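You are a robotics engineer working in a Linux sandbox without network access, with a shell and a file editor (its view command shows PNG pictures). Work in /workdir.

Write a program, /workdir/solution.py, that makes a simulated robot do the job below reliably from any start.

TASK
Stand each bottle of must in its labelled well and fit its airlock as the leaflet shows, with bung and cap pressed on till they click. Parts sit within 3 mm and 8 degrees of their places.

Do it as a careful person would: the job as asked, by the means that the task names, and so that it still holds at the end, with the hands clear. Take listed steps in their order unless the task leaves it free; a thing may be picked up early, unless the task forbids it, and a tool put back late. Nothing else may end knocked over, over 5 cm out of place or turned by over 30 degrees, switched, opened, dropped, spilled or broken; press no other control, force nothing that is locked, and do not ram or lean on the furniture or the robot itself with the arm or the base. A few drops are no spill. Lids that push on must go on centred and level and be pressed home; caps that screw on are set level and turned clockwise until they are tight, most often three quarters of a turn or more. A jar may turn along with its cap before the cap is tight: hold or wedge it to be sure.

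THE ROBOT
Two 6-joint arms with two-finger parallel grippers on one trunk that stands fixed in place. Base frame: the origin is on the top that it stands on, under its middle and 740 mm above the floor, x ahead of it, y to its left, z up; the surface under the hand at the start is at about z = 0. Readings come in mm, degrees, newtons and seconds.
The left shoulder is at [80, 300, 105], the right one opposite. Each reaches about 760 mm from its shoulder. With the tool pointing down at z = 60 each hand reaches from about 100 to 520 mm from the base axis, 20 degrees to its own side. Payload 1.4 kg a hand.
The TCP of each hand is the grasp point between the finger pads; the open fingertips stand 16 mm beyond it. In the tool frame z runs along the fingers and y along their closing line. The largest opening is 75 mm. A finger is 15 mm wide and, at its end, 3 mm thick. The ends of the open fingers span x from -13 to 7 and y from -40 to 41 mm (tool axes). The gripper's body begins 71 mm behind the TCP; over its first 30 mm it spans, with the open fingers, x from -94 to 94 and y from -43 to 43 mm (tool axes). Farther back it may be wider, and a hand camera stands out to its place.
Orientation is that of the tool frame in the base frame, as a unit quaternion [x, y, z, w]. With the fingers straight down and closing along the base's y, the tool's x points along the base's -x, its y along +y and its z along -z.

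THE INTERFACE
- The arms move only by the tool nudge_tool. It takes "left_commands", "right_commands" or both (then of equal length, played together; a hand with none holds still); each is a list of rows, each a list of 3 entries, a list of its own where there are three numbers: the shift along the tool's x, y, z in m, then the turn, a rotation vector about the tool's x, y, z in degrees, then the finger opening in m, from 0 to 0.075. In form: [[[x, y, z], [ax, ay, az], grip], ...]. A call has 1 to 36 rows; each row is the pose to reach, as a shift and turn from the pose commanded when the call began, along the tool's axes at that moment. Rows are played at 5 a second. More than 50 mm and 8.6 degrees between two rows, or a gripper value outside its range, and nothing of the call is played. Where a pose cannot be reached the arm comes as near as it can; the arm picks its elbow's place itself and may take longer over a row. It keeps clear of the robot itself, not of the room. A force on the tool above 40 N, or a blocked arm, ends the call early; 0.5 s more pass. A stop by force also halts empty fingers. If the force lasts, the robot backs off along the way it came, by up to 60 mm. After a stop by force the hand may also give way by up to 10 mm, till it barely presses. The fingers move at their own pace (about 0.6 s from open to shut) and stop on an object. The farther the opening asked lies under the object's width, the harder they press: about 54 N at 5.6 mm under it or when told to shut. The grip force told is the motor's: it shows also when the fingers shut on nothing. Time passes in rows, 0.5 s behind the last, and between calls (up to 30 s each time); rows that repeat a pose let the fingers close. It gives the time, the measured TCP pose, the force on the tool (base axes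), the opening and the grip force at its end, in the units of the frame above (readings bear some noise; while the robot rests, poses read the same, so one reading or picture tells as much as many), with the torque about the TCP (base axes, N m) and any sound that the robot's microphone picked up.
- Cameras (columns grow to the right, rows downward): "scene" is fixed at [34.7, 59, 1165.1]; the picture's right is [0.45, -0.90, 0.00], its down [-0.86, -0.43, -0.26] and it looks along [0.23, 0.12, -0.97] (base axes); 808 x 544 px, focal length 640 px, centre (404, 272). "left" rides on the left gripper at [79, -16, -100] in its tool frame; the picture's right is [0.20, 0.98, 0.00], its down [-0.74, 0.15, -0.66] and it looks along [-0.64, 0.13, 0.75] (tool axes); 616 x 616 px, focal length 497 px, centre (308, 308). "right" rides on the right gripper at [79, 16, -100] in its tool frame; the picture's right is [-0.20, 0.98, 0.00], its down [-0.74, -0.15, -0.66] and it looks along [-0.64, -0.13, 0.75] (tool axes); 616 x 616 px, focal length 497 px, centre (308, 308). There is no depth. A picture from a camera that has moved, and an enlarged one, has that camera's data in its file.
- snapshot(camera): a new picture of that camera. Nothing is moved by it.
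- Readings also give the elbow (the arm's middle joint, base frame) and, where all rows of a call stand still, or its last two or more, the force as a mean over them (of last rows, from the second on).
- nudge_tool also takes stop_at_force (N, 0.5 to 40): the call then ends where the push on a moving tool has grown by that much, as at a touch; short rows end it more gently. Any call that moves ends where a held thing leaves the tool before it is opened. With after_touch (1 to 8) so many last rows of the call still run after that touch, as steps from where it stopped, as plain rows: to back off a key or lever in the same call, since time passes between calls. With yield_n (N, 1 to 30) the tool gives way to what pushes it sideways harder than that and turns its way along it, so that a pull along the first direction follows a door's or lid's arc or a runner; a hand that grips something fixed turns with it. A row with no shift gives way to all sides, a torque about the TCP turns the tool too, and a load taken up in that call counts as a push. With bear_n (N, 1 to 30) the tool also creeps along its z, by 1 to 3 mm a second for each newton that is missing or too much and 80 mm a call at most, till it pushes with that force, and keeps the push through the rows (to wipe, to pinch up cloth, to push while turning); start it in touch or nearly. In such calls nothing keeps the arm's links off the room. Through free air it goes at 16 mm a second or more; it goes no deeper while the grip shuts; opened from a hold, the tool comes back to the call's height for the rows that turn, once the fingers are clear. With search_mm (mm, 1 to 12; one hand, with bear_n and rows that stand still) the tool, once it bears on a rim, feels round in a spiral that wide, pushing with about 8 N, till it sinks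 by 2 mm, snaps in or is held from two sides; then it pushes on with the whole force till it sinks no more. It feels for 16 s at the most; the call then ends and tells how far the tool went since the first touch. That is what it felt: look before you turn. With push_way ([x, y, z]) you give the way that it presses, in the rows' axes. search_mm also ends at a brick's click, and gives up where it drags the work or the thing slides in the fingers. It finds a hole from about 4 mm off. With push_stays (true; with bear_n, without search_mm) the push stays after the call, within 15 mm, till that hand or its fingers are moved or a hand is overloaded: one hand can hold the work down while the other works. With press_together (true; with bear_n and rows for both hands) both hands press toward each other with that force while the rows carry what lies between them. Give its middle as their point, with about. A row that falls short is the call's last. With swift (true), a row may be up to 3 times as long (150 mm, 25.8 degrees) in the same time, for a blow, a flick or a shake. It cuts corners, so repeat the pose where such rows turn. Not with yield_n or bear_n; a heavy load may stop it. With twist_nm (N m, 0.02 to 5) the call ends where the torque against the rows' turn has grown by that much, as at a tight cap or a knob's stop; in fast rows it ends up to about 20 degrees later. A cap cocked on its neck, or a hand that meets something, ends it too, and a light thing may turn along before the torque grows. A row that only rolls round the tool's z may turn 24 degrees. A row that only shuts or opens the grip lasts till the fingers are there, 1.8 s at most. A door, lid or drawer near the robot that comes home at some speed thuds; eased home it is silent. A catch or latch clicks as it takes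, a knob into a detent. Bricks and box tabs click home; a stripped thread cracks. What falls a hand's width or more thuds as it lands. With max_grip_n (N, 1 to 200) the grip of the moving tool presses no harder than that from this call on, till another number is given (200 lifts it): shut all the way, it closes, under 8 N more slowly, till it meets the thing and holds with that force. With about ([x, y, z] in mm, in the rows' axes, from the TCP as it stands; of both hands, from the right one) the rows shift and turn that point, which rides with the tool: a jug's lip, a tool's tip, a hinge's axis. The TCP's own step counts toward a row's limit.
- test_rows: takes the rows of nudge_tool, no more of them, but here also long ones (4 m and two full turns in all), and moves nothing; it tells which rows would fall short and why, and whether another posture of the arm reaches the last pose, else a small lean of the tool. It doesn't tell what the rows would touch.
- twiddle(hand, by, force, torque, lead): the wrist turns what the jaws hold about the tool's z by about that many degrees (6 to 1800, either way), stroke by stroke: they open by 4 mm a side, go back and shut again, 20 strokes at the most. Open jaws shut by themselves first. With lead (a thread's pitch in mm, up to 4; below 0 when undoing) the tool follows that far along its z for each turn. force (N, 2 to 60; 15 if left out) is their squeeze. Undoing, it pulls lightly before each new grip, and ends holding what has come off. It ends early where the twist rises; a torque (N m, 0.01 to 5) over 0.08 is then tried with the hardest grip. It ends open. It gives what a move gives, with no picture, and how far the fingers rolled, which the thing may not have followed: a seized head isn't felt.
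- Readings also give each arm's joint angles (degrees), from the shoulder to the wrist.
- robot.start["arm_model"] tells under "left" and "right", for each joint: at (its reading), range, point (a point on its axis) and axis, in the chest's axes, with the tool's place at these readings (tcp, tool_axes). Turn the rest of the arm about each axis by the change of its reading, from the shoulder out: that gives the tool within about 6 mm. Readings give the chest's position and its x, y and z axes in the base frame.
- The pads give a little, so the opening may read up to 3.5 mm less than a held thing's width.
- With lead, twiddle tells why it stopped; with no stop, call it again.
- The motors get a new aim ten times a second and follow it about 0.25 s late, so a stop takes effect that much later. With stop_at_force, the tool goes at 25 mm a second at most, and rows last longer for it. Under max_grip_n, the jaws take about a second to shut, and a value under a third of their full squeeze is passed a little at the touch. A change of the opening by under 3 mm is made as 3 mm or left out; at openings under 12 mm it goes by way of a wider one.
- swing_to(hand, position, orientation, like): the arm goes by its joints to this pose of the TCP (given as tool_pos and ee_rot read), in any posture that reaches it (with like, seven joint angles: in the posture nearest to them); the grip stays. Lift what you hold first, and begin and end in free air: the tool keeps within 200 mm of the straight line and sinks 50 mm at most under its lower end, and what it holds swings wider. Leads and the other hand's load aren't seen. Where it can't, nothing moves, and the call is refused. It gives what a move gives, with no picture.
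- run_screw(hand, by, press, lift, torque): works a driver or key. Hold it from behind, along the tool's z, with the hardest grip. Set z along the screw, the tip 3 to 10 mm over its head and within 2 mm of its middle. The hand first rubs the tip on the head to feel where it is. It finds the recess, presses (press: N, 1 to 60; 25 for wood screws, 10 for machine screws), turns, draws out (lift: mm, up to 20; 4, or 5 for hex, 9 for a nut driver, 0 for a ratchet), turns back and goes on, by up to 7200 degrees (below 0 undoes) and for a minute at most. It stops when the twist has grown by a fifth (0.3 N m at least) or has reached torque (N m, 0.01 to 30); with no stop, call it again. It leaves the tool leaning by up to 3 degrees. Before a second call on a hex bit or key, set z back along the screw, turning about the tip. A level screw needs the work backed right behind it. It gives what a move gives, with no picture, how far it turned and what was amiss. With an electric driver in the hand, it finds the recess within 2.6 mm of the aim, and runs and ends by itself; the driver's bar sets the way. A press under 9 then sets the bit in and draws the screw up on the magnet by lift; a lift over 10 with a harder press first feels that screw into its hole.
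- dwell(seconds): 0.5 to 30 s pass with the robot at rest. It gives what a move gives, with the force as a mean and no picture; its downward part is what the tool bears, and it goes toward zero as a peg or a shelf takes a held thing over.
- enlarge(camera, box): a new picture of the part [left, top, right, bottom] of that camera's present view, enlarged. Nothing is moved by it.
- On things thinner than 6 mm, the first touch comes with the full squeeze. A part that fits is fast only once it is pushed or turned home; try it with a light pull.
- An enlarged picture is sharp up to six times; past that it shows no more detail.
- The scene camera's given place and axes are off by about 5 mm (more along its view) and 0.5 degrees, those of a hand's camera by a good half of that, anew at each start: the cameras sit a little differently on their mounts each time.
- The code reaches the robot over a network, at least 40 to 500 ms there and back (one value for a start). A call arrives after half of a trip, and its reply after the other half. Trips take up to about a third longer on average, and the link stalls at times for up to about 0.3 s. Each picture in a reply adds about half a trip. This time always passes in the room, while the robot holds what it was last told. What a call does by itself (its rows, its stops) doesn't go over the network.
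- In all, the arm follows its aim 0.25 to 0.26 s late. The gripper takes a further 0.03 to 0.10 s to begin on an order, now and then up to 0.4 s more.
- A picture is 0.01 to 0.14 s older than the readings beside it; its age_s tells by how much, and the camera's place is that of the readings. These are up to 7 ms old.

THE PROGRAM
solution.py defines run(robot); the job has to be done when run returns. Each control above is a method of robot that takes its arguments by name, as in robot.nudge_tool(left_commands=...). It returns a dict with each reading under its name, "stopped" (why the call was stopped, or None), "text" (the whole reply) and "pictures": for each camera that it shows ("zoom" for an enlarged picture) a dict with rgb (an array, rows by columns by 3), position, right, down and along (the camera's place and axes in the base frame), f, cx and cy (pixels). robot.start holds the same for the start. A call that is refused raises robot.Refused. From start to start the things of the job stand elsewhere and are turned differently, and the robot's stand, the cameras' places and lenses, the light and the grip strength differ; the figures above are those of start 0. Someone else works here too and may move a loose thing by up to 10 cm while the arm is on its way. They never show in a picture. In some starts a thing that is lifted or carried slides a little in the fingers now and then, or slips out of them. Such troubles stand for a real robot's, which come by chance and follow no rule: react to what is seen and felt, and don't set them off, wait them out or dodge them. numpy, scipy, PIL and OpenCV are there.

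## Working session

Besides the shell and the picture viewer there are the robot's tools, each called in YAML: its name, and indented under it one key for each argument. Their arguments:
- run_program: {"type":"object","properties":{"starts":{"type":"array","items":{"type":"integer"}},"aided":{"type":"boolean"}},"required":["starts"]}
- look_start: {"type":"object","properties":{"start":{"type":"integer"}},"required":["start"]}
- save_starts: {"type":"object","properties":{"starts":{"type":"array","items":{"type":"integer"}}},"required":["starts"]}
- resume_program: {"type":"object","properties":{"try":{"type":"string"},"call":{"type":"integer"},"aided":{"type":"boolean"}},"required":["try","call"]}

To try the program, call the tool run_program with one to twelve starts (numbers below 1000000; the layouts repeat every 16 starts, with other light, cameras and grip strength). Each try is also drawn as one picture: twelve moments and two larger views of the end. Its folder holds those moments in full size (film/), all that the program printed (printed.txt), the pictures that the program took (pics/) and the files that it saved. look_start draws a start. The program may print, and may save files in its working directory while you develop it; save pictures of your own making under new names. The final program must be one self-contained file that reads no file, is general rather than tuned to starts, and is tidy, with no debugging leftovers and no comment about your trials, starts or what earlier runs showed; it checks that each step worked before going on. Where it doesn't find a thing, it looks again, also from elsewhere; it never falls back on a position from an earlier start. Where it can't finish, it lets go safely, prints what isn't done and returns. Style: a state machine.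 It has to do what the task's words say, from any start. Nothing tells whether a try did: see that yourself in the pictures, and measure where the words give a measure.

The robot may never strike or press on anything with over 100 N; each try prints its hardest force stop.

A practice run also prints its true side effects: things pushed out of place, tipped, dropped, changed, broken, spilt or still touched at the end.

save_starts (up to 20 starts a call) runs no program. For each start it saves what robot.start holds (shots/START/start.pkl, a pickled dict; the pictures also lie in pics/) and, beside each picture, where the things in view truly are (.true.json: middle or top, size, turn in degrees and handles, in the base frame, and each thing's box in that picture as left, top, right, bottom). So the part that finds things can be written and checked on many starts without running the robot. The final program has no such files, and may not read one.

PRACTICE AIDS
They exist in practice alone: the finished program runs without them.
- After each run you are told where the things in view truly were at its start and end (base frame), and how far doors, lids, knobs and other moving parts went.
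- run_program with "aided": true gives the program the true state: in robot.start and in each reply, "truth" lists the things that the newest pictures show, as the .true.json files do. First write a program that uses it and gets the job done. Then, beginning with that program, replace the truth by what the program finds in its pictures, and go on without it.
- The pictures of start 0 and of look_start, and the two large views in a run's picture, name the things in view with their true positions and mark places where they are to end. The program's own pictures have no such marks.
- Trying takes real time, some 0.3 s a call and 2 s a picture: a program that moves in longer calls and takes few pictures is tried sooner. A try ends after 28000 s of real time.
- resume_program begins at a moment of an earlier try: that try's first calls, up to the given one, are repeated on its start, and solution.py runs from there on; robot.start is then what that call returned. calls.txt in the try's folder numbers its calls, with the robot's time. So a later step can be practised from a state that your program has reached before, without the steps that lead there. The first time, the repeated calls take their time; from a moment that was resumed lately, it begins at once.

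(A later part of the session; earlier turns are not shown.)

```bash
cd /workdir && cat src/75_grasp.py src/78_choose.py
```

```text
# ---------------------------------------------------------------------------------------------
# The pieces, and the ways in which a hand can meet them
# ---------------------------------------------------------------------------------------------

@dataclass(frozen=True, eq=False)
class Piece:
    """How a piece is held and how it sits on what is below it."""
    shape: object
    pad: tuple              # the point of the pads (tool x, z) that holds it
    height: float           # the place on its axis that lies there
    width: float
    squeeze: float          # N
    seat: float             # its foot's height over the bottle's foot
    entry: float            # how far over its seat it first meets the piece below
    clear: float            # how far over its seat it passes everything below
    shown: object           # what shows of it when it is seated
    below: object           # what shows of the piece below
    weight: float = 0.1     # N
    clicks: bool = False
    play: bool = False      # it sits with play, so the hand has to centre it

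    @property
    def opening(self):
        return self.width + 18.0

    def grip(self, tilt):
        """Its pose in tool axes when its axis and the fingers make this angle."""
        rot = tool_rot(0.0, tilt).T
        return Pose(np.array([self.pad[0], 0.0, self.pad[1]]) - self.height * rot[:, 2], rot)


STEPS = ("bottle", "bung", "cup", "bell", "cap")
PIECES = {
    **dict.fromkeys(FLAVOURS, Piece(BOTTLE, (-3, 3), 137, 33, 60, 0, 28, 28, Portion(BOTTLE, 40), HOLDER,
                                    weight=4.5, play=True)),
    "bung": Piece(BUNG, (0, 12), 25.5, 32, 25, 126, 16, 16, Portion(BUNG), BOTTLE, clicks=True),
    "cup": Piece(CUP, (-2, 6), 43, 34, 25, 134, 20, 20, Portion(CUP, 20), BUNG),
    "bell": Piece(BELL, (0, 12), 29.5, 19, 20, 168.3, 30, 30, Portion(BELL, 20), Portion(CUP, 20), play=True),
    "cap": Piece(CAP, (-1, 9), 16.5, 41, 25, 182, 8, 20, Portion(CAP), Portion(CUP, 20, 10), clicks=True),
}
TILTS = np.arange(-175, 176, 7)
SPINS = np.arange(-180.0, 180.0, 7.5)
STAND_OFF, CLOSE_OFF, RETREAT, LEEWAY = 80.0, 45.0, 38.0, 20.0


def piece_of(thing):
    """An upside-down piece has to be held farther from its top."""
    piece = PIECES[thing.name]
    return replace(piece, height=min(piece.height, piece.shape.top - 11)) if thing.upside_down else piece


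def pick_moves(stand_off):
    """The tool's ways from a stance: (up, back along the fingers, gap needed there)."""
    return (0, 0, 2), (0, 30, 4), (0.5 * stand_off + 5, 0, 4), (0, stand_off, 0.15 * stand_off)


def fit_moves(piece):
    return (0, 0, 3), (0, RETREAT, 4), (piece.clear + 5, 0, 4), (piece.clear + LEEWAY, 0, 10)


def backed(tool, distance):
    return tool.shifted(-distance * tool.axis)


@dataclass
class Stance:
    """The tool's pose when a hand holds a piece at some place, the piece's pose in it, how awkward that is,
    and how far there is room for the hand above and behind it."""
    hand: str
    tilt: float
    grip: Pose
    tool: Pose
    cost: float
    above: float
    behind: float


def stances(room, piece, part, moves, failed, tilts=TILTS, spins=SPINS, cramped=False):
    """The best stance for each tilt at which the hand can meet a piece, by (hand, tilt).
    Those like the stances that have failed cost more. cramped: the fingers may give up their margin and come in aslant."""
    hand, moves = room.hand, np.array(moves, float)
    balls = hand_balls(hand, piece.opening)
    balls[:FINGER_BALLS, 3] -= 7.0 * cramped
    grips = [piece.grip(tilt).inverse() for tilt in tilts]
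    spun = part.rot @ about(2, spins)
    pos = np.vstack([part.pos + spun @ grip.pos for grip in grips])
    rot = np.vstack([spun @ grip.rot for grip in grips])
    shifts = moves[:, 0, None, None] * UP - moves[:, 1, None, None] * rot[..., 2]
    q = inverse(hand, pos + shifts, np.broadcast_to(rot, shifts.shape + (3,)))
    slack, wrist = room.arm.slack(q), room.arm.wrist_room(q).min(0)
    fine = (slack[0] > 1.5) & (slack.min(0) > -2.5) & (wrist > 34)
    fine &= (abs(rot[:, 2, 1]) < (0.3 if cramped else 0.15)) & (rot[:, 2, 2] < 0.2)
    if not fine.any():
        return {}
    q, pos, rot, tilt = q[:, fine], pos[fine], rot[fine], np.repeat(tilts, len(spins))[fine]
    slack, wrist = slack.min(0)[fine], wrist[fine]
    spare = (room.gap(q, balls, low=True) - moves[:, 2:]).min(0)
    eyes = (pos + shifts[[0, -1]][:, fine]) + rot @ balls[-1, :3]
    heights = np.linspace(max(piece.height - 45, 4), piece.shape.top, 3)
    hidden = 1 - room.open_to(eyes[..., None, :], part.along(heights[:, None])).mean((0, 2))
    cost = ((np.maximum(16 - spare, 0) / 5) ** 2 + (np.maximum(16 - slack, 0) / 6) ** 2 + 8 * hidden
            + (np.maximum(90 - wrist, 0) / 25) ** 2 + 15 * ((slack < 1.5) | (wrist < 48))
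            + ((q[0, :, 4] - 90) / 35) ** 2 + (q[0, :, 5] / 70) ** 2 + (rot[:, 2, 1] / 0.1) ** 2)
    for stance in failed:
        if stance.hand == hand and norm(stance.tool.pos - part.along(piece.height)) < 30:
            cost += 3.0 + 12.0 * (rot[:, :, 2] @ stance.tool.axis > np.cos(np.radians(16)))
    found = {}
    for k in np.argsort(-cost):
        if spare[k] > 0:
            found[hand, tilt[k]] = Stance(hand, tilt[k], piece.grip(tilt[k]), Pose(pos[k], rot[k]), cost[k],
                                          *moves[:, :2].max(0))
    return found


# ---------------------------------------------------------------------------------------------
# Choosing the next move
# ---------------------------------------------------------------------------------------------

RELAY_COST = 14.0
WEAK_PRESS_COSTS = ((24.0, 60.0), (30.0, 15.0), (39.0, 3.0))


@dataclass
class Move:
    """A thing goes from one stance to another: onto the stack of a flavour, or to a spot on the table."""
    thing: Thing
    pick: Stance
    put: Stance
    goal: Pose
    flavour: str
    cost: float


def least_cost(ways):
    return min([stance.cost for stance in ways.values()], default=99.0)


def cheapest(moves):
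    return min(moves, key=lambda move: move.cost, default=None)


class Planner:
    def __init__(self, world, hands):
        self.world, self.hands = world, hands
        self.tried = []

    def room(self, side, without=None, other=None, wary=False):
        """other: balls that stand for the other arm; by default it is taken as it is."""
        other = self.hands[OTHER[side]].body() if other is None else other
        return Room(self.hands[side].arm, self.world.things(without), other, self.world.sides(), wary)

    def free_room(self, side, without=None, wary=False):
        """The room for an arm once the other is parked."""
        return self.room(side, without, arm_balls(OTHER[side], self.hands[OTHER[side]].parking, 3), wary)

    def lookouts(self, stance, flavour):
        """Joint angles from which the other hand can watch a bottle go into its well, best first."""
        side, seat = OTHER[stance.hand], self.world.seat(flavour, 0)
        tools = stance.tool, stance.tool.shifted(50 * UP), backed(stance.tool, RETREAT)
        room = self.room(side, other=np.vstack([arm_balls(stance.hand, inverse(stance.hand, tool.pos, tool.rot), 3)
                                                for tool in tools]))
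        points = np.vstack([seat.apply(np.vstack([arc(38, 34, count=8), arc(25, 75, count=4), arc(25, 125, count=4)])),
                            self.world.holder.pose.apply(lattice((-140, -48, 48, 140), (-46, 46), [44]))])
        return viewpoints(room, self.hands[side].camera, points, (25, 55))

    def ways(self, piece, pose, without, moves, **options):
        """The stances of both hands at a place."""
        found = {}
        for side in SIDE:
            found.update(stances(self.free_room(side, without), piece, pose, moves, self.tried, **options))
        return found

    def picks(self, thing):
        """The stances in which a thing can be taken; where they are all poor, also those with little room."""
        piece, found = piece_of(thing), {}
        rounds = [(STAND_OFF, False, 0.0), (CLOSE_OFF, False, 6.0), (CLOSE_OFF, True, 20.0)]
        for stand_off, cramped, extra in rounds[:2 + (thing.stray or thing.lying)]:
            if least_cost(found) > RELAY_COST + extra * cramped:
                for key, stance in self.ways(piece, thing.pose, thing, pick_moves(stand_off), cramped=cramped).items():
                    stance.cost += extra
                    found[key] = min(found.get(key, stance), stance, key=lambda option: option.cost)
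        return found

    def seatings(self, flavour, step):
        piece = PIECES[self.world.name(flavour, step)]
        found = self.ways(piece, self.world.seat(flavour, step), flavour, fit_moves(piece),
                          tilts=TILTS[(TILTS > 10) & (TILTS < 96)])
        rooms = {side: self.free_room(side, flavour) for side in SIDE}
        for stance in found.values():
            stance.cost += min(((stance.tilt - 32) / 12) ** 2, 25.0 if piece.clicks else 6.0)
            for force, cost in WEAK_PRESS_COSTS if piece.clicks else ():
                stance.cost += cost * (not rooms[stance.hand].lets_press(stance.tool, force))
        for side in SIDE if step == 0 else ():
            own = sorted((stance for stance in found.values() if stance.hand == side), key=lambda stance: stance.cost)
            rating = max([rating for rating, _ in self.lookouts(own[0], flavour)] if own else [], default=0.0)
            for stance in own:
                stance.cost += 50.0 * max(0.55 - rating, 0.0)
        return found

    def urgent_first(self, flavours, step):
        """The stacks in the order of how much harder they get once the others have grown."""
        losses = {}
        for flavour in flavours:
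            now = least_cost(self.seatings(flavour, step))
            with self.world.grown(set(flavours) - {flavour}, step + 1):
                losses[flavour] = least_cost(self.seatings(flavour, step)) - now + 0.1 * now
        return sorted(flavours, key=losses.get, reverse=True)

    def spots(self, thing):
        """Free places on the table, well apart, those that both arms reach easily first."""
        low, high = self.world.sides()
        places = lattice(range(130, 560, 20), np.arange(low + 130, high - 129, 20), [15])
        space = np.min([self.free_room(side, thing).distances(places).min(1) for side in SIDE], 0)
        reaches = np.array([norm(places - arm_root(side)) for side in SIDE])
        cost = (np.maximum(110 - space, 0) + 0.5 * np.maximum(reaches.max(0) - 440, 0)
                + np.maximum(260 - reaches.min(0), 0))
        cost[space < thing.shape.radius + 30] = np.inf
        chosen = []
        while len(chosen) < 10 and np.isfinite(cost.min()):
            chosen.append(places[cost.argmin()] * [1, 1, 0])
            cost[norm(places - places[cost.argmin()]) < 75] = np.inf
        return chosen

    def relays(self, thing):
        """The poses in which a thing could be set down and taken anew, each with its stances.
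        A cup is safer lying than standing on its stem; the other pieces are safer upright.
        An upside-down piece is let go once it will drop on its side."""
        piece, rests, found = piece_of(thing), [Pose(np.zeros(3))], []
        if thing.shape is CUP or thing.lying:
            rests += [resting(thing.shape, leaning(yaw, 90 + 15 * thing.upside_down), 0.0) for yaw in range(0, 360, 45)]
        if thing.upside_down and thing.shape is not CUP:
            rests.append(resting(thing.shape, -UP))
        for spot, rest in itertools.product(self.spots(thing), rests):
            ways = self.ways(piece, rest.shifted(spot), thing, pick_moves(STAND_OFF), spins=SPINS[::2])
            for stance in ways.values():
                stance.cost += 6.0 * ((thing.shape is CUP) == (rest is rests[0]))
            found.append((rest.shifted(spot), ways))
        return found

    def best_move(self, thing, picks, flavour, seatings, step):
        """The direct move of a thing, or None."""
        goal = self.world.seat(flavour, step)
        return cheapest(Move(thing, picks[key], seatings[key], goal, flavour, picks[key].cost + seatings[key].cost)
                        for key in picks if key in seatings and not thing.upside_down)

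    def relayed_move(self, thing, picks, seatings):
        """The first move of the best way by one or more spots on the table, or None."""
        relays = [(pose, ways) for pose, ways in self.relays(thing) if ways]
        remaining, moves = {key: stance.cost for key, stance in seatings.items()}, []
        for _ in range(3):
            onward = [min([ways[key].cost + remaining[key] for key in ways if key in remaining], default=np.inf)
                      for _, ways in relays]
            for (pose, ways), rest in zip(relays, onward):
                for key, put in ways.items():
                    cost = put.cost + RELAY_COST + rest
                    remaining[key] = min(remaining.get(key, np.inf), cost)
                    if key in picks and np.isfinite(cost):
                        moves.append(Move(thing, picks[key], put, pose, None, picks[key].cost + cost))
        return cheapest(moves)

    def laying(self, thing, picks):
        """The best move of a thing to a spot on the table from one of these stances, or None."""
        return cheapest(Move(thing, picks[key], ways[key], pose, None, picks[key].cost + ways[key].cost)
                        for pose, ways in self.relays(thing) for key in picks if key in ways)

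    def timely_move(self):
        """A move that brings a piece in before the stacks bar the way to it, or None."""
        for step, name in list(enumerate(STEPS))[1:]:
            for thing in self.world.likeliest(name):
                picks = self.picks(thing)
                with self.world.grown(FLAVOURS, step):
                    later = least_cost(self.picks(thing))
                    move = self.laying(thing, picks) if later > least_cost(picks) + RELAY_COST else None
                if move is not None and move.cost + RELAY_COST < later:
                    return move
        return None

    def choose(self, flavours, step):
        """The next move towards giving these stacks the piece of this step, or None."""
        move = None if self.world.stacks() else self.timely_move()
        if move is not None:
            return move
        for flavour in self.urgent_first(flavours, step):
            name, seatings = self.world.name(flavour, step), self.seatings(flavour, step)
            picks = {thing: self.picks(thing) for thing in self.world.likeliest(name)}
            moves = [self.best_move(thing, picks[thing], flavour, seatings, step) for thing in picks]
            if seatings and not any(move and move.cost < RELAY_COST for move in moves):
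                moves += [self.relayed_move(thing, picks[thing], seatings) for thing in picks if picks[thing]]
            if any(moves):
                return min(filter(None, moves), key=lambda move: move.cost + 4 * (1 - self.world.trust(move.thing)))
        return None
```

```bash
cd /workdir && cat src/77_world.py src/40_shapes.py
```

```text
# ---------------------------------------------------------------------------------------------
# The map of the table
# ---------------------------------------------------------------------------------------------

TABLE = lattice(range(30, 720, 3), range(-780, 880, 3), [0])
CELLS = spaced(TABLE, 30) + 20 * UP


def within_reach(hand):
    """For each cell, how well this hand could work there, from 0 to 1."""
    reach = norm(CELLS - arm_root(hand))
    return (CELLS[:, 0] > 50) * (reach > 140) * np.clip((720 - reach) / 200, 0, 1)


def near(places, distance):
    """Which cells lie within this distance of any of the places."""
    return (norm((CELLS[:, None] - np.reshape(places, (-1, 3)))[..., :2]) < distance).any(1)


def cells_shown(view):
    return view.covers(CELLS) & view.shows(view.project(CELLS[:, None] + arc(20, 0, count=6))).all(1)


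def parking_places(arm, eye, aside, above):
    """Joint angles that hold an arm so far to its own side and its hand so high, and the cells that each hides from eye."""
    q = np.array(list(itertools.product(range(-50, 51, 25), range(-60, 1, 15), range(35, 136, 25),
                                        range(-70, 51, 30), REST[4:5], REST[5:])), float)
    centres, radii = body_balls(arm.hand, q, hand_balls(arm.hand, WIDE_OPEN)[::3])
    x, y, z = centres[..., 0], centres[..., 1] * SIDE[arm.hand], centres[..., 2]
    fine = ((x - radii > -300) & (x + radii < 480) & (y - radii > aside) & (y + radii < 415)).all(1)
    fine &= ((z - radii)[:, :16] > above).all(1) & arm.usable(q, 6.0) & (q[:, 1:4].sum(1) > 15)
    offsets = centres[fine] - eye
    along = offsets @ unit(CELLS - eye).T
    return q[fine], (norm(offsets)[..., None] ** 2 - along ** 2 < (radii[:, None] + 15) ** 2).any(1)


def hulls_of(things):
    return [cloud for thing in things for cloud in thing.hulls()]


def grounded(view, thing):
    """A thing found in a view, set square on the table where its line of sight meets it."""
    pose = view.eye @ thing.pose
    pivot = pose.along(thing.shape.pivot)
    if pose.axis[2] < UPRIGHT:
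        rest = resting(thing.shape, pose.axis)
    else:
        rest = Pose(np.zeros(3), about(2, heading(pose.rot[:, 0])))
    ray, centre = pivot - view.eye.pos, rest.along(thing.shape.pivot)
    shift = pivot + (centre[2] - pivot[2]) / min(ray[2], -0.2 * norm(ray)) * ray - centre
    return replace(thing, pose=rest.shifted(shift * [1, 1, 0]), blur=view.blur(pivot), overhead=not view.close)


def same(thing, other):
    gate = 6 + 1.5 * np.hypot(thing.blur, other.blur)
    return (thing.stray or thing.lying == other.lying) and any(
        norm(pose.along(thing.shape.top / 2) - other.middle) < gate for pose in look_alikes(thing.shape, thing.pose))


def combined(new, old):
    """One thing from two sightings of it; the sharper one tells its place."""
    sharper = new if new.blur <= old.blur else old
    return replace(sharper, quality=max(new.quality, old.quality), overhead=new.overhead or old.overhead)


class World:
    """What stands where: the holder with what is built in its wells, and everything else.
    interest: for each cell, how likely it is to hide something; fallen: the names of pieces that may lie anyhow."""

    def __init__(self, leaflet=None):
        self.leaflet, self.holder = leaflet, None
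        self.others, self.taken = [], []
        self.wells = {}
        self.built = dict.fromkeys(FLAVOURS, 0)
        self.misses, self.fallen = [], set()
        self.interest = np.maximum(*map(within_reach, SIDE))

    @contextmanager
    def grown(self, flavours, height):
        """Within this block these stacks count as built up to so many pieces."""
        built = self.built
        self.built = {**built, **dict.fromkeys(flavours, height)}
        try:
            yield
        finally:
            self.built = built

    def name(self, flavour, step):
        return STEPS[step] if step else flavour

    def seat(self, flavour, step):
        height = WELL_FLOOR + PIECES[self.name(flavour, step)].seat
        return Pose(self.holder.pose.apply([self.wells[flavour], 0, height]))

    def support(self, flavour, step):
        """The thing on which the piece of this step sits."""
        step -= 1 + (STEPS[step] == "cap")
        return self.holder if step < 0 else Thing(self.name(flavour, step), self.seat(flavour, step))

    def standing_on(self, flavour, step):
        """What already stands on that thing."""
        return self.stack(flavour)[3:] if step else self.stacks()

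    def stack(self, flavour):
        return [Thing(self.name(flavour, step), self.seat(flavour, step)) for step in range(self.built[flavour])]

    def stacks(self, without=None):
        return [thing for flavour in FLAVOURS if flavour != without for thing in self.stack(flavour)]

    def things(self, without=None):
        """Everything but one loose thing, or but the stack of one flavour."""
        return [thing for thing in [self.leaflet, self.holder, *self.others, *self.stacks(without)]
                if thing not in (None, without)]

    def loose(self, *names):
        return [thing for thing in self.others if thing.name in names]

    def likeliest(self, name):
        return sorted(self.loose(name), key=self.trust, reverse=True)[:self.expected(name)]

    def expected(self, name):
        """How many things of this name should lie about."""
        return KINDS[name].count - sum(thing.name == name for thing in self.stacks())

    def missing(self):
        """The names of the things that are not all known for sure."""
        names = [name for name in PIECES if sum(self.trust(thing) > 0.3 for thing in self.loose(name)) < self.expected(name)]
        return names if self.holder is not None and self.holder.quality > 0.55 else names + ["holder"]

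    def doubtful(self):
        """The things that may be among the missing ones."""
        missing = self.missing()
        return [thing for thing in self.things() if thing.name in missing and (thing is self.holder or self.trust(thing) <= 0.3)]

    def sides(self):
        """The range of y that is known to be free of walls."""
        things = [thing for thing in self.loose(*PIECES) + self.taken if thing.quality > 0.4]
        ends = [thing.middle[1] + way * (45 if thing.stray else 130) for thing in things for way in (-1, 1)]
        return min([-430.0] + ends), max([430.0] + ends)

    def trust(self, thing):
        """Things that a hand has looked for in vain count less."""
        return thing.quality * 0.6 ** sum(name == thing.name and norm(place - thing.middle) < 20
                                          for name, place in self.misses)

    def take(self, thing):
        self.others.remove(thing)
        self.taken.append(thing)

    def lose(self, thing):
        """Strikes out a thing that a hand has not found in its place."""
        self.others.remove(thing)
        self.misses.append((thing.name, thing.middle))
        self.interest[near(thing.middle, 130)] = 3.0

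    def hide_fixed(self, view, above=0.0):
        """Masks what has been built, and the leaflet, which shows pictures of the pieces, above a share of its height."""
        if self.leaflet is not None:
            view.hide([self.leaflet.pose.apply(easel_face((-210, 210), (above, 1)))], 6)
        view.hide(hulls_of(self.stacks()), 8)

    def undisturbed(self, view, thing):
        """Whether a sighting is of a thing that cannot have fallen."""
        return thing.name not in self.fallen or any(same(replace(thing, blur=view.blur(thing.middle)), old)
                                                    for old in self.loose(thing.name) if not old.stray)

    def strays(self, view, known):
        """The fallen pieces that a view shows besides the known things."""
        found = []
        for name in filter(self.expected, self.fallen & set(BODY_COLOURS)):
            with view.masking():
                self.hide_fixed(view, 0.0 if name == "cup" else 0.18)
                view.hide(hulls_of([thing for thing in known if thing.quality > 0.5] + self.loose(*FLAVOURS)), 2)
                found += detect_strays(view, name)
        return found

    def spot(self, view):
        """Notes with a view the things that it shows, in its camera's axes."""
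        places = TABLE[view.covers(TABLE + 20 * UP)]
        with view.masking():
            self.hide_fixed(view)
            holders = detect(view, [KINDS["holder"]], places, 0.25)[:1]
            with view.masking():
                view.hide(hulls_of(holders + [self.holder] * bool(self.wells)))
                racks = detect(view, [KINDS["rack"]], places, 0.2)
            bottles = detect(view, [KINDS[name] for name in FLAVOURS if self.expected(name)], places, 0.15)
            with view.masking():
                view.hide(hulls_of(bottles), 2)
                parts = detect(view, [kind for kind in PART_KINDS if self.expected(kind.name)], places, 0.25)
            for thing in holders + bottles + parts if view.close else ():
                thing.pose = locate(view, thing.shape, thing.pose, 6.0, 3.0).pose
        parts = [thing for thing in parts if self.undisturbed(view, thing)]
        parts += self.strays(view, parts)
        view.found = [replace(thing, pose=view.eye.inverse() @ thing.pose) for thing in racks + holders + bottles + parts]
        view.maps.clear()

    def merge(self, view):
        """Keeps the likeliest of the things that a view shows and of those known before."""
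        found = [grounded(view, thing) for thing in view.found]
        for thing in found:
            if thing.name == "holder":
                self.merge_holder(thing)
        with view.masking():
            self.hide_fixed(view)
            for name in ("rack", *PIECES):
                things = [thing for thing in found if thing.name == name]
                for old in self.loose(name):
                    twin = next((thing for thing in things if same(thing, old)), None)
                    if twin is not None:
                        things.remove(twin)
                    elif name in PIECES and (view.close or old.overhead) and self.in_plain_sight(view, old):
                        old.quality *= 0.5
                    self.others[self.others.index(old)] = old if twin is None else combined(twin, old)
                ranked = sorted(self.loose(name) + things, key=self.trust, reverse=True)
                self.others = [thing for thing in self.others if thing.name != name]
                self.others += [thing for rank, thing in enumerate(ranked) if self.trust(thing)
                                > (0.15 if rank < self.expected(name) else 0.45 if name in PIECES else 1.0)]
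            view.hide(hulls_of(self.loose(*FLAVOURS)))
            self.interest[cells_shown(view)] *= 0.25 if view.close else np.clip(view.blur(CELLS.mean(0)) / 25, 0.1, 0.7)
            self.interest[view.covers(CELLS)] *= 0.4 if view.close else 1.0

    def in_plain_sight(self, view, thing):
        points = np.vstack(thing.hulls())
        nearer = [other for other in self.things(thing) if other.shape in (BOTTLE, HOLDER)
                  and norm(other.middle - view.eye.pos) < norm(thing.middle - view.eye.pos)]
        with view.masking():
            view.hide(hulls_of(nearer), 2)
            return (view.covers(points) & view.shows(view.project(points))).mean() > 0.95

    def merge_holder(self, new):
        """The holder is taken to be elsewhere only if it shows there well, or better than before."""
        old = self.holder or new
        if new.pose.rot[:, 0] @ old.pose.rot[:, 0] < 0:
            new.pose = new.pose @ Pose(np.zeros(3), about(2, 180.0))
        if same(new, old) and angle_between(new.pose.rot[:, 0], old.pose.rot[:, 0]) < 6:
            self.holder = combined(new, old)
        elif new.quality > min(old.quality, 0.55):
            self.holder = new

    def review(self, view):
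        self.spot(view)
        self.merge(view)

    def read_wells(self, view):
        """Learns which must belongs in which well, if enough of the labels show."""
        with view.masking():
            view.hide(hulls_of(self.loose(*PIECES)), 4)
            result = locate(view, HOLDER, self.holder.pose, 14.0, 2.0)
            wells = read_labels(view, result.pose) if result.support > 0.6 else {}
        if len(wells) >= (2 if view.close and self.holder.quality > 0.55 else 3):
            spare = iter(well for well in WELLS if well not in wells.values())
            self.wells = {flavour: wells[flavour] if flavour in wells else next(spare) for flavour in FLAVOURS}
            self.holder.quality = max(self.holder.quality, 0.7)


# ---------------------------------------------------------------------------------------------
# What the things look like
# ---------------------------------------------------------------------------------------------

# A colour is a list of boxes in (lightness, redness, yellowness): logarithms of ratios to the
# colour of the table, which cancels the light and the camera's cast.
COLOURS = {
    "red": [((-1.6, 1.0), (0.28, 2.0), (-0.35, 0.45))],
    "scarlet": [((-0.3, 1.0), (0.25, 2.0), (-0.35, -0.01))],
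    "orange": [((-0.4, 1.0), (0.28, 0.85), (0.01, 0.35))],
    "blue": [((-1.2, 1.0), (-1.2, -0.38), (-0.9, -0.32))],
    "white": [((0.08, 1.5), (-0.32, -0.075), (-0.3, -0.04))],
    "grey": [((-0.8, 1.5), (-0.32, -0.075), (-0.3, -0.04))],
    "wood": [((0.15, 0.95), (-0.07, 0.08), (0.085, 0.26)), ((0.42, 0.95), (-0.14, 0.0), (0.06, 0.26))],
    "plum": [((-1.5, -0.4), (0.08, 0.6), (-0.5, -0.02))],
    "grape": [((-1.3, 0.1), (-0.5, -0.09), (0.15, 1.3))],
    "quince": [((-1.2, 0.1), (-0.03, 0.22), (0.28, 1.6))],
    "plum foam": [((-0.45, 0.8), (-0.2, -0.05), (-0.13, 0.035))],
    "grape foam": [((-0.5, 0.9), (-0.4, -0.15), (-0.01, 0.4))],
    "quince foam": [((-0.4, 0.9), (-0.16, -0.03), (0.04, 0.4))],
    "table": [((-0.5, 0.35), (-0.06, 0.06), (-0.07, 0.075))],
}
DOTS = {"plum": ((0.15, 2.0), (-2.0, 0.08)), "grape": ((-2.0, -0.07), (0.2, 3.0)), "quince": ((0.07, 0.7), (0.35, 3.0))}
SOFTNESS = np.array([0.2, 0.04, 0.04])


def arc(radius, z, first=-165, last=165, count=12):
    """Points on a level circle; the angle 0 lies along x."""
    angles = np.radians(np.linspace(first, last, count))
    return np.stack([radius * np.cos(angles), radius * np.sin(angles), np.full(count, float(z))], -1)


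def rim(radius, low, high, margin):
    """Points just outside (or inside) the silhouette of an upright cylinder that is seen from -x."""
    r = radius + margin
    return np.vstack([arc(r, high + margin / 2, -90, 90, 9), arc(r, low - margin / 2, 90, 270, 9),
                      arc(r, (low + high) / 2, -90, 90, 2)])


def lattice(xs, ys, zs):
    return np.array(list(itertools.product(xs, ys, zs)), float)


class Lathe:
    """A turned solid about z. Its profile (radius, z) runs from the axis at the foot to that at the top."""

    def __init__(self, profile):
        self.profile = np.array(profile, float)
        steps = np.diff(self.profile, axis=0)
        self.lengths = norm(steps)
        self.facing = unit(np.stack([steps[:, 1], -steps[:, 0]], -1))
        self.radius, self.top = self.profile.max(0)
        self.pivot = self.top / 2
        section = np.zeros((int(self.top * 10) + 5, int(self.radius * 10) + 5), np.uint8)
        cv2.fillPoly(section, [np.round(self.profile * 10 + [0, 2]).astype(np.int32)], 1)
        self.section = cv2.erode(section, np.ones((3, 3), np.uint8)) > 0

    def blocks(self, points, ways):
        """Whether the rays from these points run into the solid."""
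        reach = np.arange(0.5, max(2.6 * self.radius, 40.0), max(0.5, self.radius / 30))
        spots = points[:, None] + ways[:, None] * reach[:, None]
        rows = np.clip(np.round(spots[..., 2] * 10 + 2).astype(int), 0, self.section.shape[0] - 1)
        columns = np.minimum(np.round(norm(spots[..., :2]) * 10).astype(int), self.section.shape[1] - 1)
        return self.section[rows, columns].any(1)

    def outline(self, eye, step):
        """Points and tangents of the edges that show from eye: limbs, rims and creases."""
        off, side = max(norm(eye[:2]), 1e-6), heading(eye)
        parts = []
        for k, ((r, z), (out, up)) in enumerate(zip(self.profile, self.facing)):
            if k and r > 0.5:
                angles = np.linspace(-180, 180, max(8, int(6.3 * r / step)), endpoint=False)
                both = self.facing[k - 1:k + 1]
                seen = both[:, :1] * (off * np.cos(np.radians(angles)) - r) + both[:, 1:] * (eye[2] - z) > 0
                bend = np.linalg.det(both)
                shown = ((seen[0] ^ seen[1]) & (bend > 0)) | (seen.all(0) & (abs(bend) > 0.45))
                normal = unit(both.sum(0))
                local = np.array([[r, 0, z], [0, 1, 0], [normal[0], 0, normal[1]]])
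                parts.append(local @ about(2, angles[shown] + side).swapaxes(1, 2))
            if out > 0.05 and self.lengths[k] > 1.5 and abs(r - up * (eye[2] - z) / out) < off:
                angle = np.degrees(np.arccos((r - up * (eye[2] - z) / out) / off))
                count = max(1, int(self.lengths[k] / step))
                local = np.tile([[r, 0, z], [-up, 0, out], [out, 0, up]], (count, 1, 1))
                local[:, 0] += local[:, 1] * self.lengths[k] * (np.arange(count)[:, None] + 0.5) / count
                parts += [local @ about(2, side + sign * angle).T for sign in (1, -1)]
        points, tangents, normals = np.concatenate(parts).swapaxes(0, 1)
        free = ~self.blocks(points + 0.1 * normals, unit(eye - points))
        return points[free], tangents[free]

    def hulls(self):
        """Convex clouds of points that together make up the silhouette."""
        return [np.vstack([arc(r0, z0, count=16), arc(r1, z1, count=16)])
                for (r0, z0), (r1, z1) in zip(self.profile, self.profile[1:]) if z1 > z0]


class Clear:
    """Turned solids that show through one another."""

    def __init__(self, *solids):
        self.solids = solids
        self.profile, self.radius, self.top = solids[0].profile, solids[0].radius, solids[0].top
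        self.pivot = 0.75 * self.top
        self.hulls = solids[0].hulls

    def outline(self, eye, step):
        return [np.vstack(part) for part in zip(*(solid.outline(eye, step) for solid in self.solids))]


class Squeezed:
    """A turned solid that is pressed to a share of its width along y."""

    def __init__(self, solid, share):
        self.solid, self.scale = solid, np.array([1.0, share, 1.0])
        self.radius, self.top, self.pivot = solid.radius, solid.top, solid.pivot

    def outline(self, eye, step):
        return [part * self.scale for part in self.solid.outline(eye / self.scale, step)]

    def hulls(self):
        return [cloud * self.scale for cloud in self.solid.hulls()]


class Portion:
    """The edges of a turned solid that lie above a height and outside a radius."""

    def __init__(self, solid, above=0.0, outside=0.0):
        self.solid, self.above, self.outside = solid, above, outside
        self.radius, self.top, self.pivot = solid.radius, solid.top, (above + solid.top) / 2
        self.hulls = solid.hulls

    def outline(self, eye, step):
        points, tangents = self.solid.outline(eye, step)
        kept = (points[:, 2] >= self.above) & (norm(points[:, :2]) >= self.outside)
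        return points[kept], tangents[kept]


class Block:
    """A box on the table, long along x, with round wells in its top."""

    def __init__(self, size, wells=(), well_radius=0.0):
        self.size, self.wells, self.well_radius = np.array(size, float), wells, well_radius
        self.radius, self.top = norm(self.size[:2]) / 2, self.size[2]
        self.pivot = self.top

    def outline(self, eye, step):
        half, middle = self.size / 2, self.top / 2 * UP
        points, tangents = [], []
        for along, first, second in np.eye(3)[[[0, 1, 2], [1, 2, 0], [2, 0, 1]]]:
            for a, b in itertools.product((first, -first), (second, -second)):
                centre = middle + (a + b) * half
                if max(a @ (eye - centre), b @ (eye - centre)) > 0 and (a + b)[2] >= 0:
                    spread = np.arange(step - along @ half, along @ half, 2 * step)
                    points.append(centre + spread[:, None] * along)
                    tangents.append(np.tile(along, (len(spread), 1)))
        for x in self.wells:
            circle = arc(1.0, 0.0, -177, 177, int(6.3 * self.well_radius / step))
            points.append(circle * self.well_radius + [x, 0, self.top])
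            tangents.append(np.cross(UP, circle))
        return np.vstack(points), np.vstack(tangents)

    def hulls(self):
        x, y = self.size[:2] / 2
        return [lattice((-x, x), (-y, y), (0, self.top))]


BUNG = Lathe([(0, 8), (5, 8), (5, 0), (10.6, 0), (13.05, 16), (16.1, 16), (16.1, 27), (15.1, 28), (6.5, 28), (5, 26.5),
              (5, 9), (0, 9)])
CUP = Lathe([(0, 0), (4.6, 0), (4.6, 20.5), (17.1, 20.5), (17.1, 54.9), (16.1, 55.9), (14, 55.9), (14, 24),
             (4.6, 24), (4.6, 62.8), (3.4, 64), (0, 64)])
BELL = Lathe([(0, 30), (6, 30), (6, 1.6), (7.6, 0), (9.5, 0), (9.5, 31.6), (8, 33.1), (0, 33.1)])
CAP = Lathe([(0, 22), (14, 22), (14, 8), (17.6, 8), (17.6, 1.2), (18.8, 0), (20.65, 0),
             (20.65, 22.5), (19.15, 24), (0, 24)])
BOTTLE = Clear(Lathe([(0, 0), (28, 0), (30, 3), (30, 86), (28.4, 95), (23.4, 103), (18.4, 113), (15.5, 121),
                      (15.5, 133.5), (16.55, 133.5), (16.55, 142), (13.3, 142), (13.3, 100), (0, 100)]),
               Lathe([(0, 4), (27.4, 4), (27.4, 88.3), (25.55, 92.3), (25.35, 92.3), (24.35, 97.5), (0, 97.5)]))
WELLS, WELL_FLOOR = (-96.0, 0.0, 96.0), 10.0
HOLDER = Block((288, 96, 38), WELLS, 32.5)
RACK = Block((202, 52, 8))
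EASEL = Block((420, 193, 265))
FLAVOURS = ("plum", "grape", "quince")


def leaning(azimuth, lean):
    return about(2, azimuth) @ about(1, lean) @ UP


def resting(shape, axis, settling=20.0):
    """A turned solid with this axis on the table, its middle over the origin. By up to settling it drops square."""
    lean = angle_between(axis, UP)
    lean = next((square for square in (0, 90, 180) if abs(lean - square) < settling), lean)
    rot = about(2, heading(axis)) @ about(1, lean)
    lowest = (shape.profile @ rot[2, ::2]).min()
    return Pose(-shape.top / 2 * rot[:, 2] * [1, 1, 0] - lowest * UP, rot)


def easel_face(across, up):
    """Points on the leaflet, which leans back; up runs from 0 at its foot to 1 at its top."""
    return np.array([[x, -96.5 + 150 * u, 265 * u] for x in across for u in up])


def label(well, side):
    """Points on the dot and on the paper of a well's label, if it is on the holder's side y = side * 48."""
    dot = lattice(28.5 + np.array([-3, 0, 3]), [48], (15.5, 18.5, 21.5))
    return [points * [side, side, 1] + [well, 0, 0] for points in (dot, lattice(range(-34, 20, 6), [48], (8.5, 28.5)))]


def bottle_probes(flavour):
    return [(arc(18, 96.5, -110, 110, 10), f"{flavour} foam", 0.5),
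            (np.vstack([arc(25, z, 115, 245, 5) for z in (12, 24, 72, 84)]), flavour, 0.5),
            (rim(30, 0, 90, 5), f"{flavour} foam", -0.5), (rim(30, 0, 90, 5), flavour, -0.5)]


@dataclass(frozen=True, eq=False)
class Kind:
    """Probes are (points, colour, weight). Those of a round thing are given as seen from -x."""
    name: str
    shape: object
    count: int
    probes: list
    yaws: tuple = ()
    rest: Pose = field(default_factory=lambda: Pose(np.zeros(3)))


KINDS = {kind.name: kind for kind in [
    Kind("leaflet", EASEL, 1,
         [(easel_face(range(-195, 196, 39), (0.04, 0.25, 0.5, 0.75, 0.96)), "white", 1.0),
          (np.vstack([easel_face(range(-195, 196, 26), (-0.05, 1.05)),
                      easel_face((-224, 224), np.linspace(0, 1, 10))]), "white", -1.0)]),
    Kind("holder", HOLDER, 1,
         [(np.vstack([lattice(range(-135, 136, 30), (-41, 41), [38]), lattice((-137, -48, 48, 137), (-20, 0, 20), [38])]),
           "wood", 1.0),
          (np.vstack([lattice(range(-135, 136, 30), (-56, 56), [38]), lattice((-152, 152), range(-40, 41, 20), [38])]),
           "wood", -1.0)], tuple(range(0, 180, 4))),
    Kind("rack", RACK, 1,
         [(lattice(range(-95, 96, 19), (-19, 19), [8]), "wood", 1.0),
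          (np.vstack([lattice(range(-95, 96, 19), (-35, 35), [8]), lattice((-110, 110), range(-20, 21, 10), [8])]),
           "wood", -1.0)], tuple(range(0, 180, 6))),
    *[Kind(flavour, BOTTLE, 1, bottle_probes(flavour)) for flavour in FLAVOURS],
    Kind("bung", BUNG, 3, [(arc(11, 28), "orange", 0.6), (rim(16, 16, 28, -3), "red", 0.4),
                           (rim(16, 6, 28, 3), "red", -1.0)]),
    Kind("cup", CUP, 3, [(arc(15.4, 55.9, count=16), "white", 0.6), (rim(17.2, 20.5, 55.9, -3), "grey", 0.4),
                         (arc(10, 55.9), "white", -0.3), (rim(17.2, 20.5, 55.9, 3.5), "grey", -1.0)]),
    Kind("bell", BELL, 3, [(rim(9.5, 0, 33, -3), "blue", 1.0), (rim(9.5, 0, 33, 3), "blue", -1.0)]),
    Kind("cap", CAP, 3, [(np.vstack([arc(6, 24, count=4), arc(15, 24)]), "scarlet", 0.6),
                         (rim(20.6, 0, 24, -3), "red", 0.4), (rim(20.6, 0, 24, 3), "red", -1.0)]),
]}
LYING = {kind.name: kind for kind in [
    Kind("cup", CUP, 3,
         [(lattice((-7, 0, 7, 14, 20), (-8, 0, 8), [28]), "white", 0.75),
          (lattice((-29, -25, -21), [0], [17.2]), "grey", 0.25),
          (np.vstack([lattice((-7, 6, 19), (-24, 24), [17.2]), lattice((-28, 36), (-12, 12), [17.2]),
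                      lattice([41], [0], [17.2])]), "grey", -1.6)],
         tuple(range(0, 360, 10)), resting(CUP, level(0.0))),
]}
BODY_COLOURS = {"bung": "red", "cup": "grey", "bell": "blue", "cap": "red"}
TUMBLES = [UP, -UP] + [leaning(yaw, lean) for lean in (50, 90, 130) for yaw in range(0, 360, 20)]
PART_KINDS = [KINDS[name] for name in ("bung", "cup", "bell", "cap")] + list(LYING.values())
```

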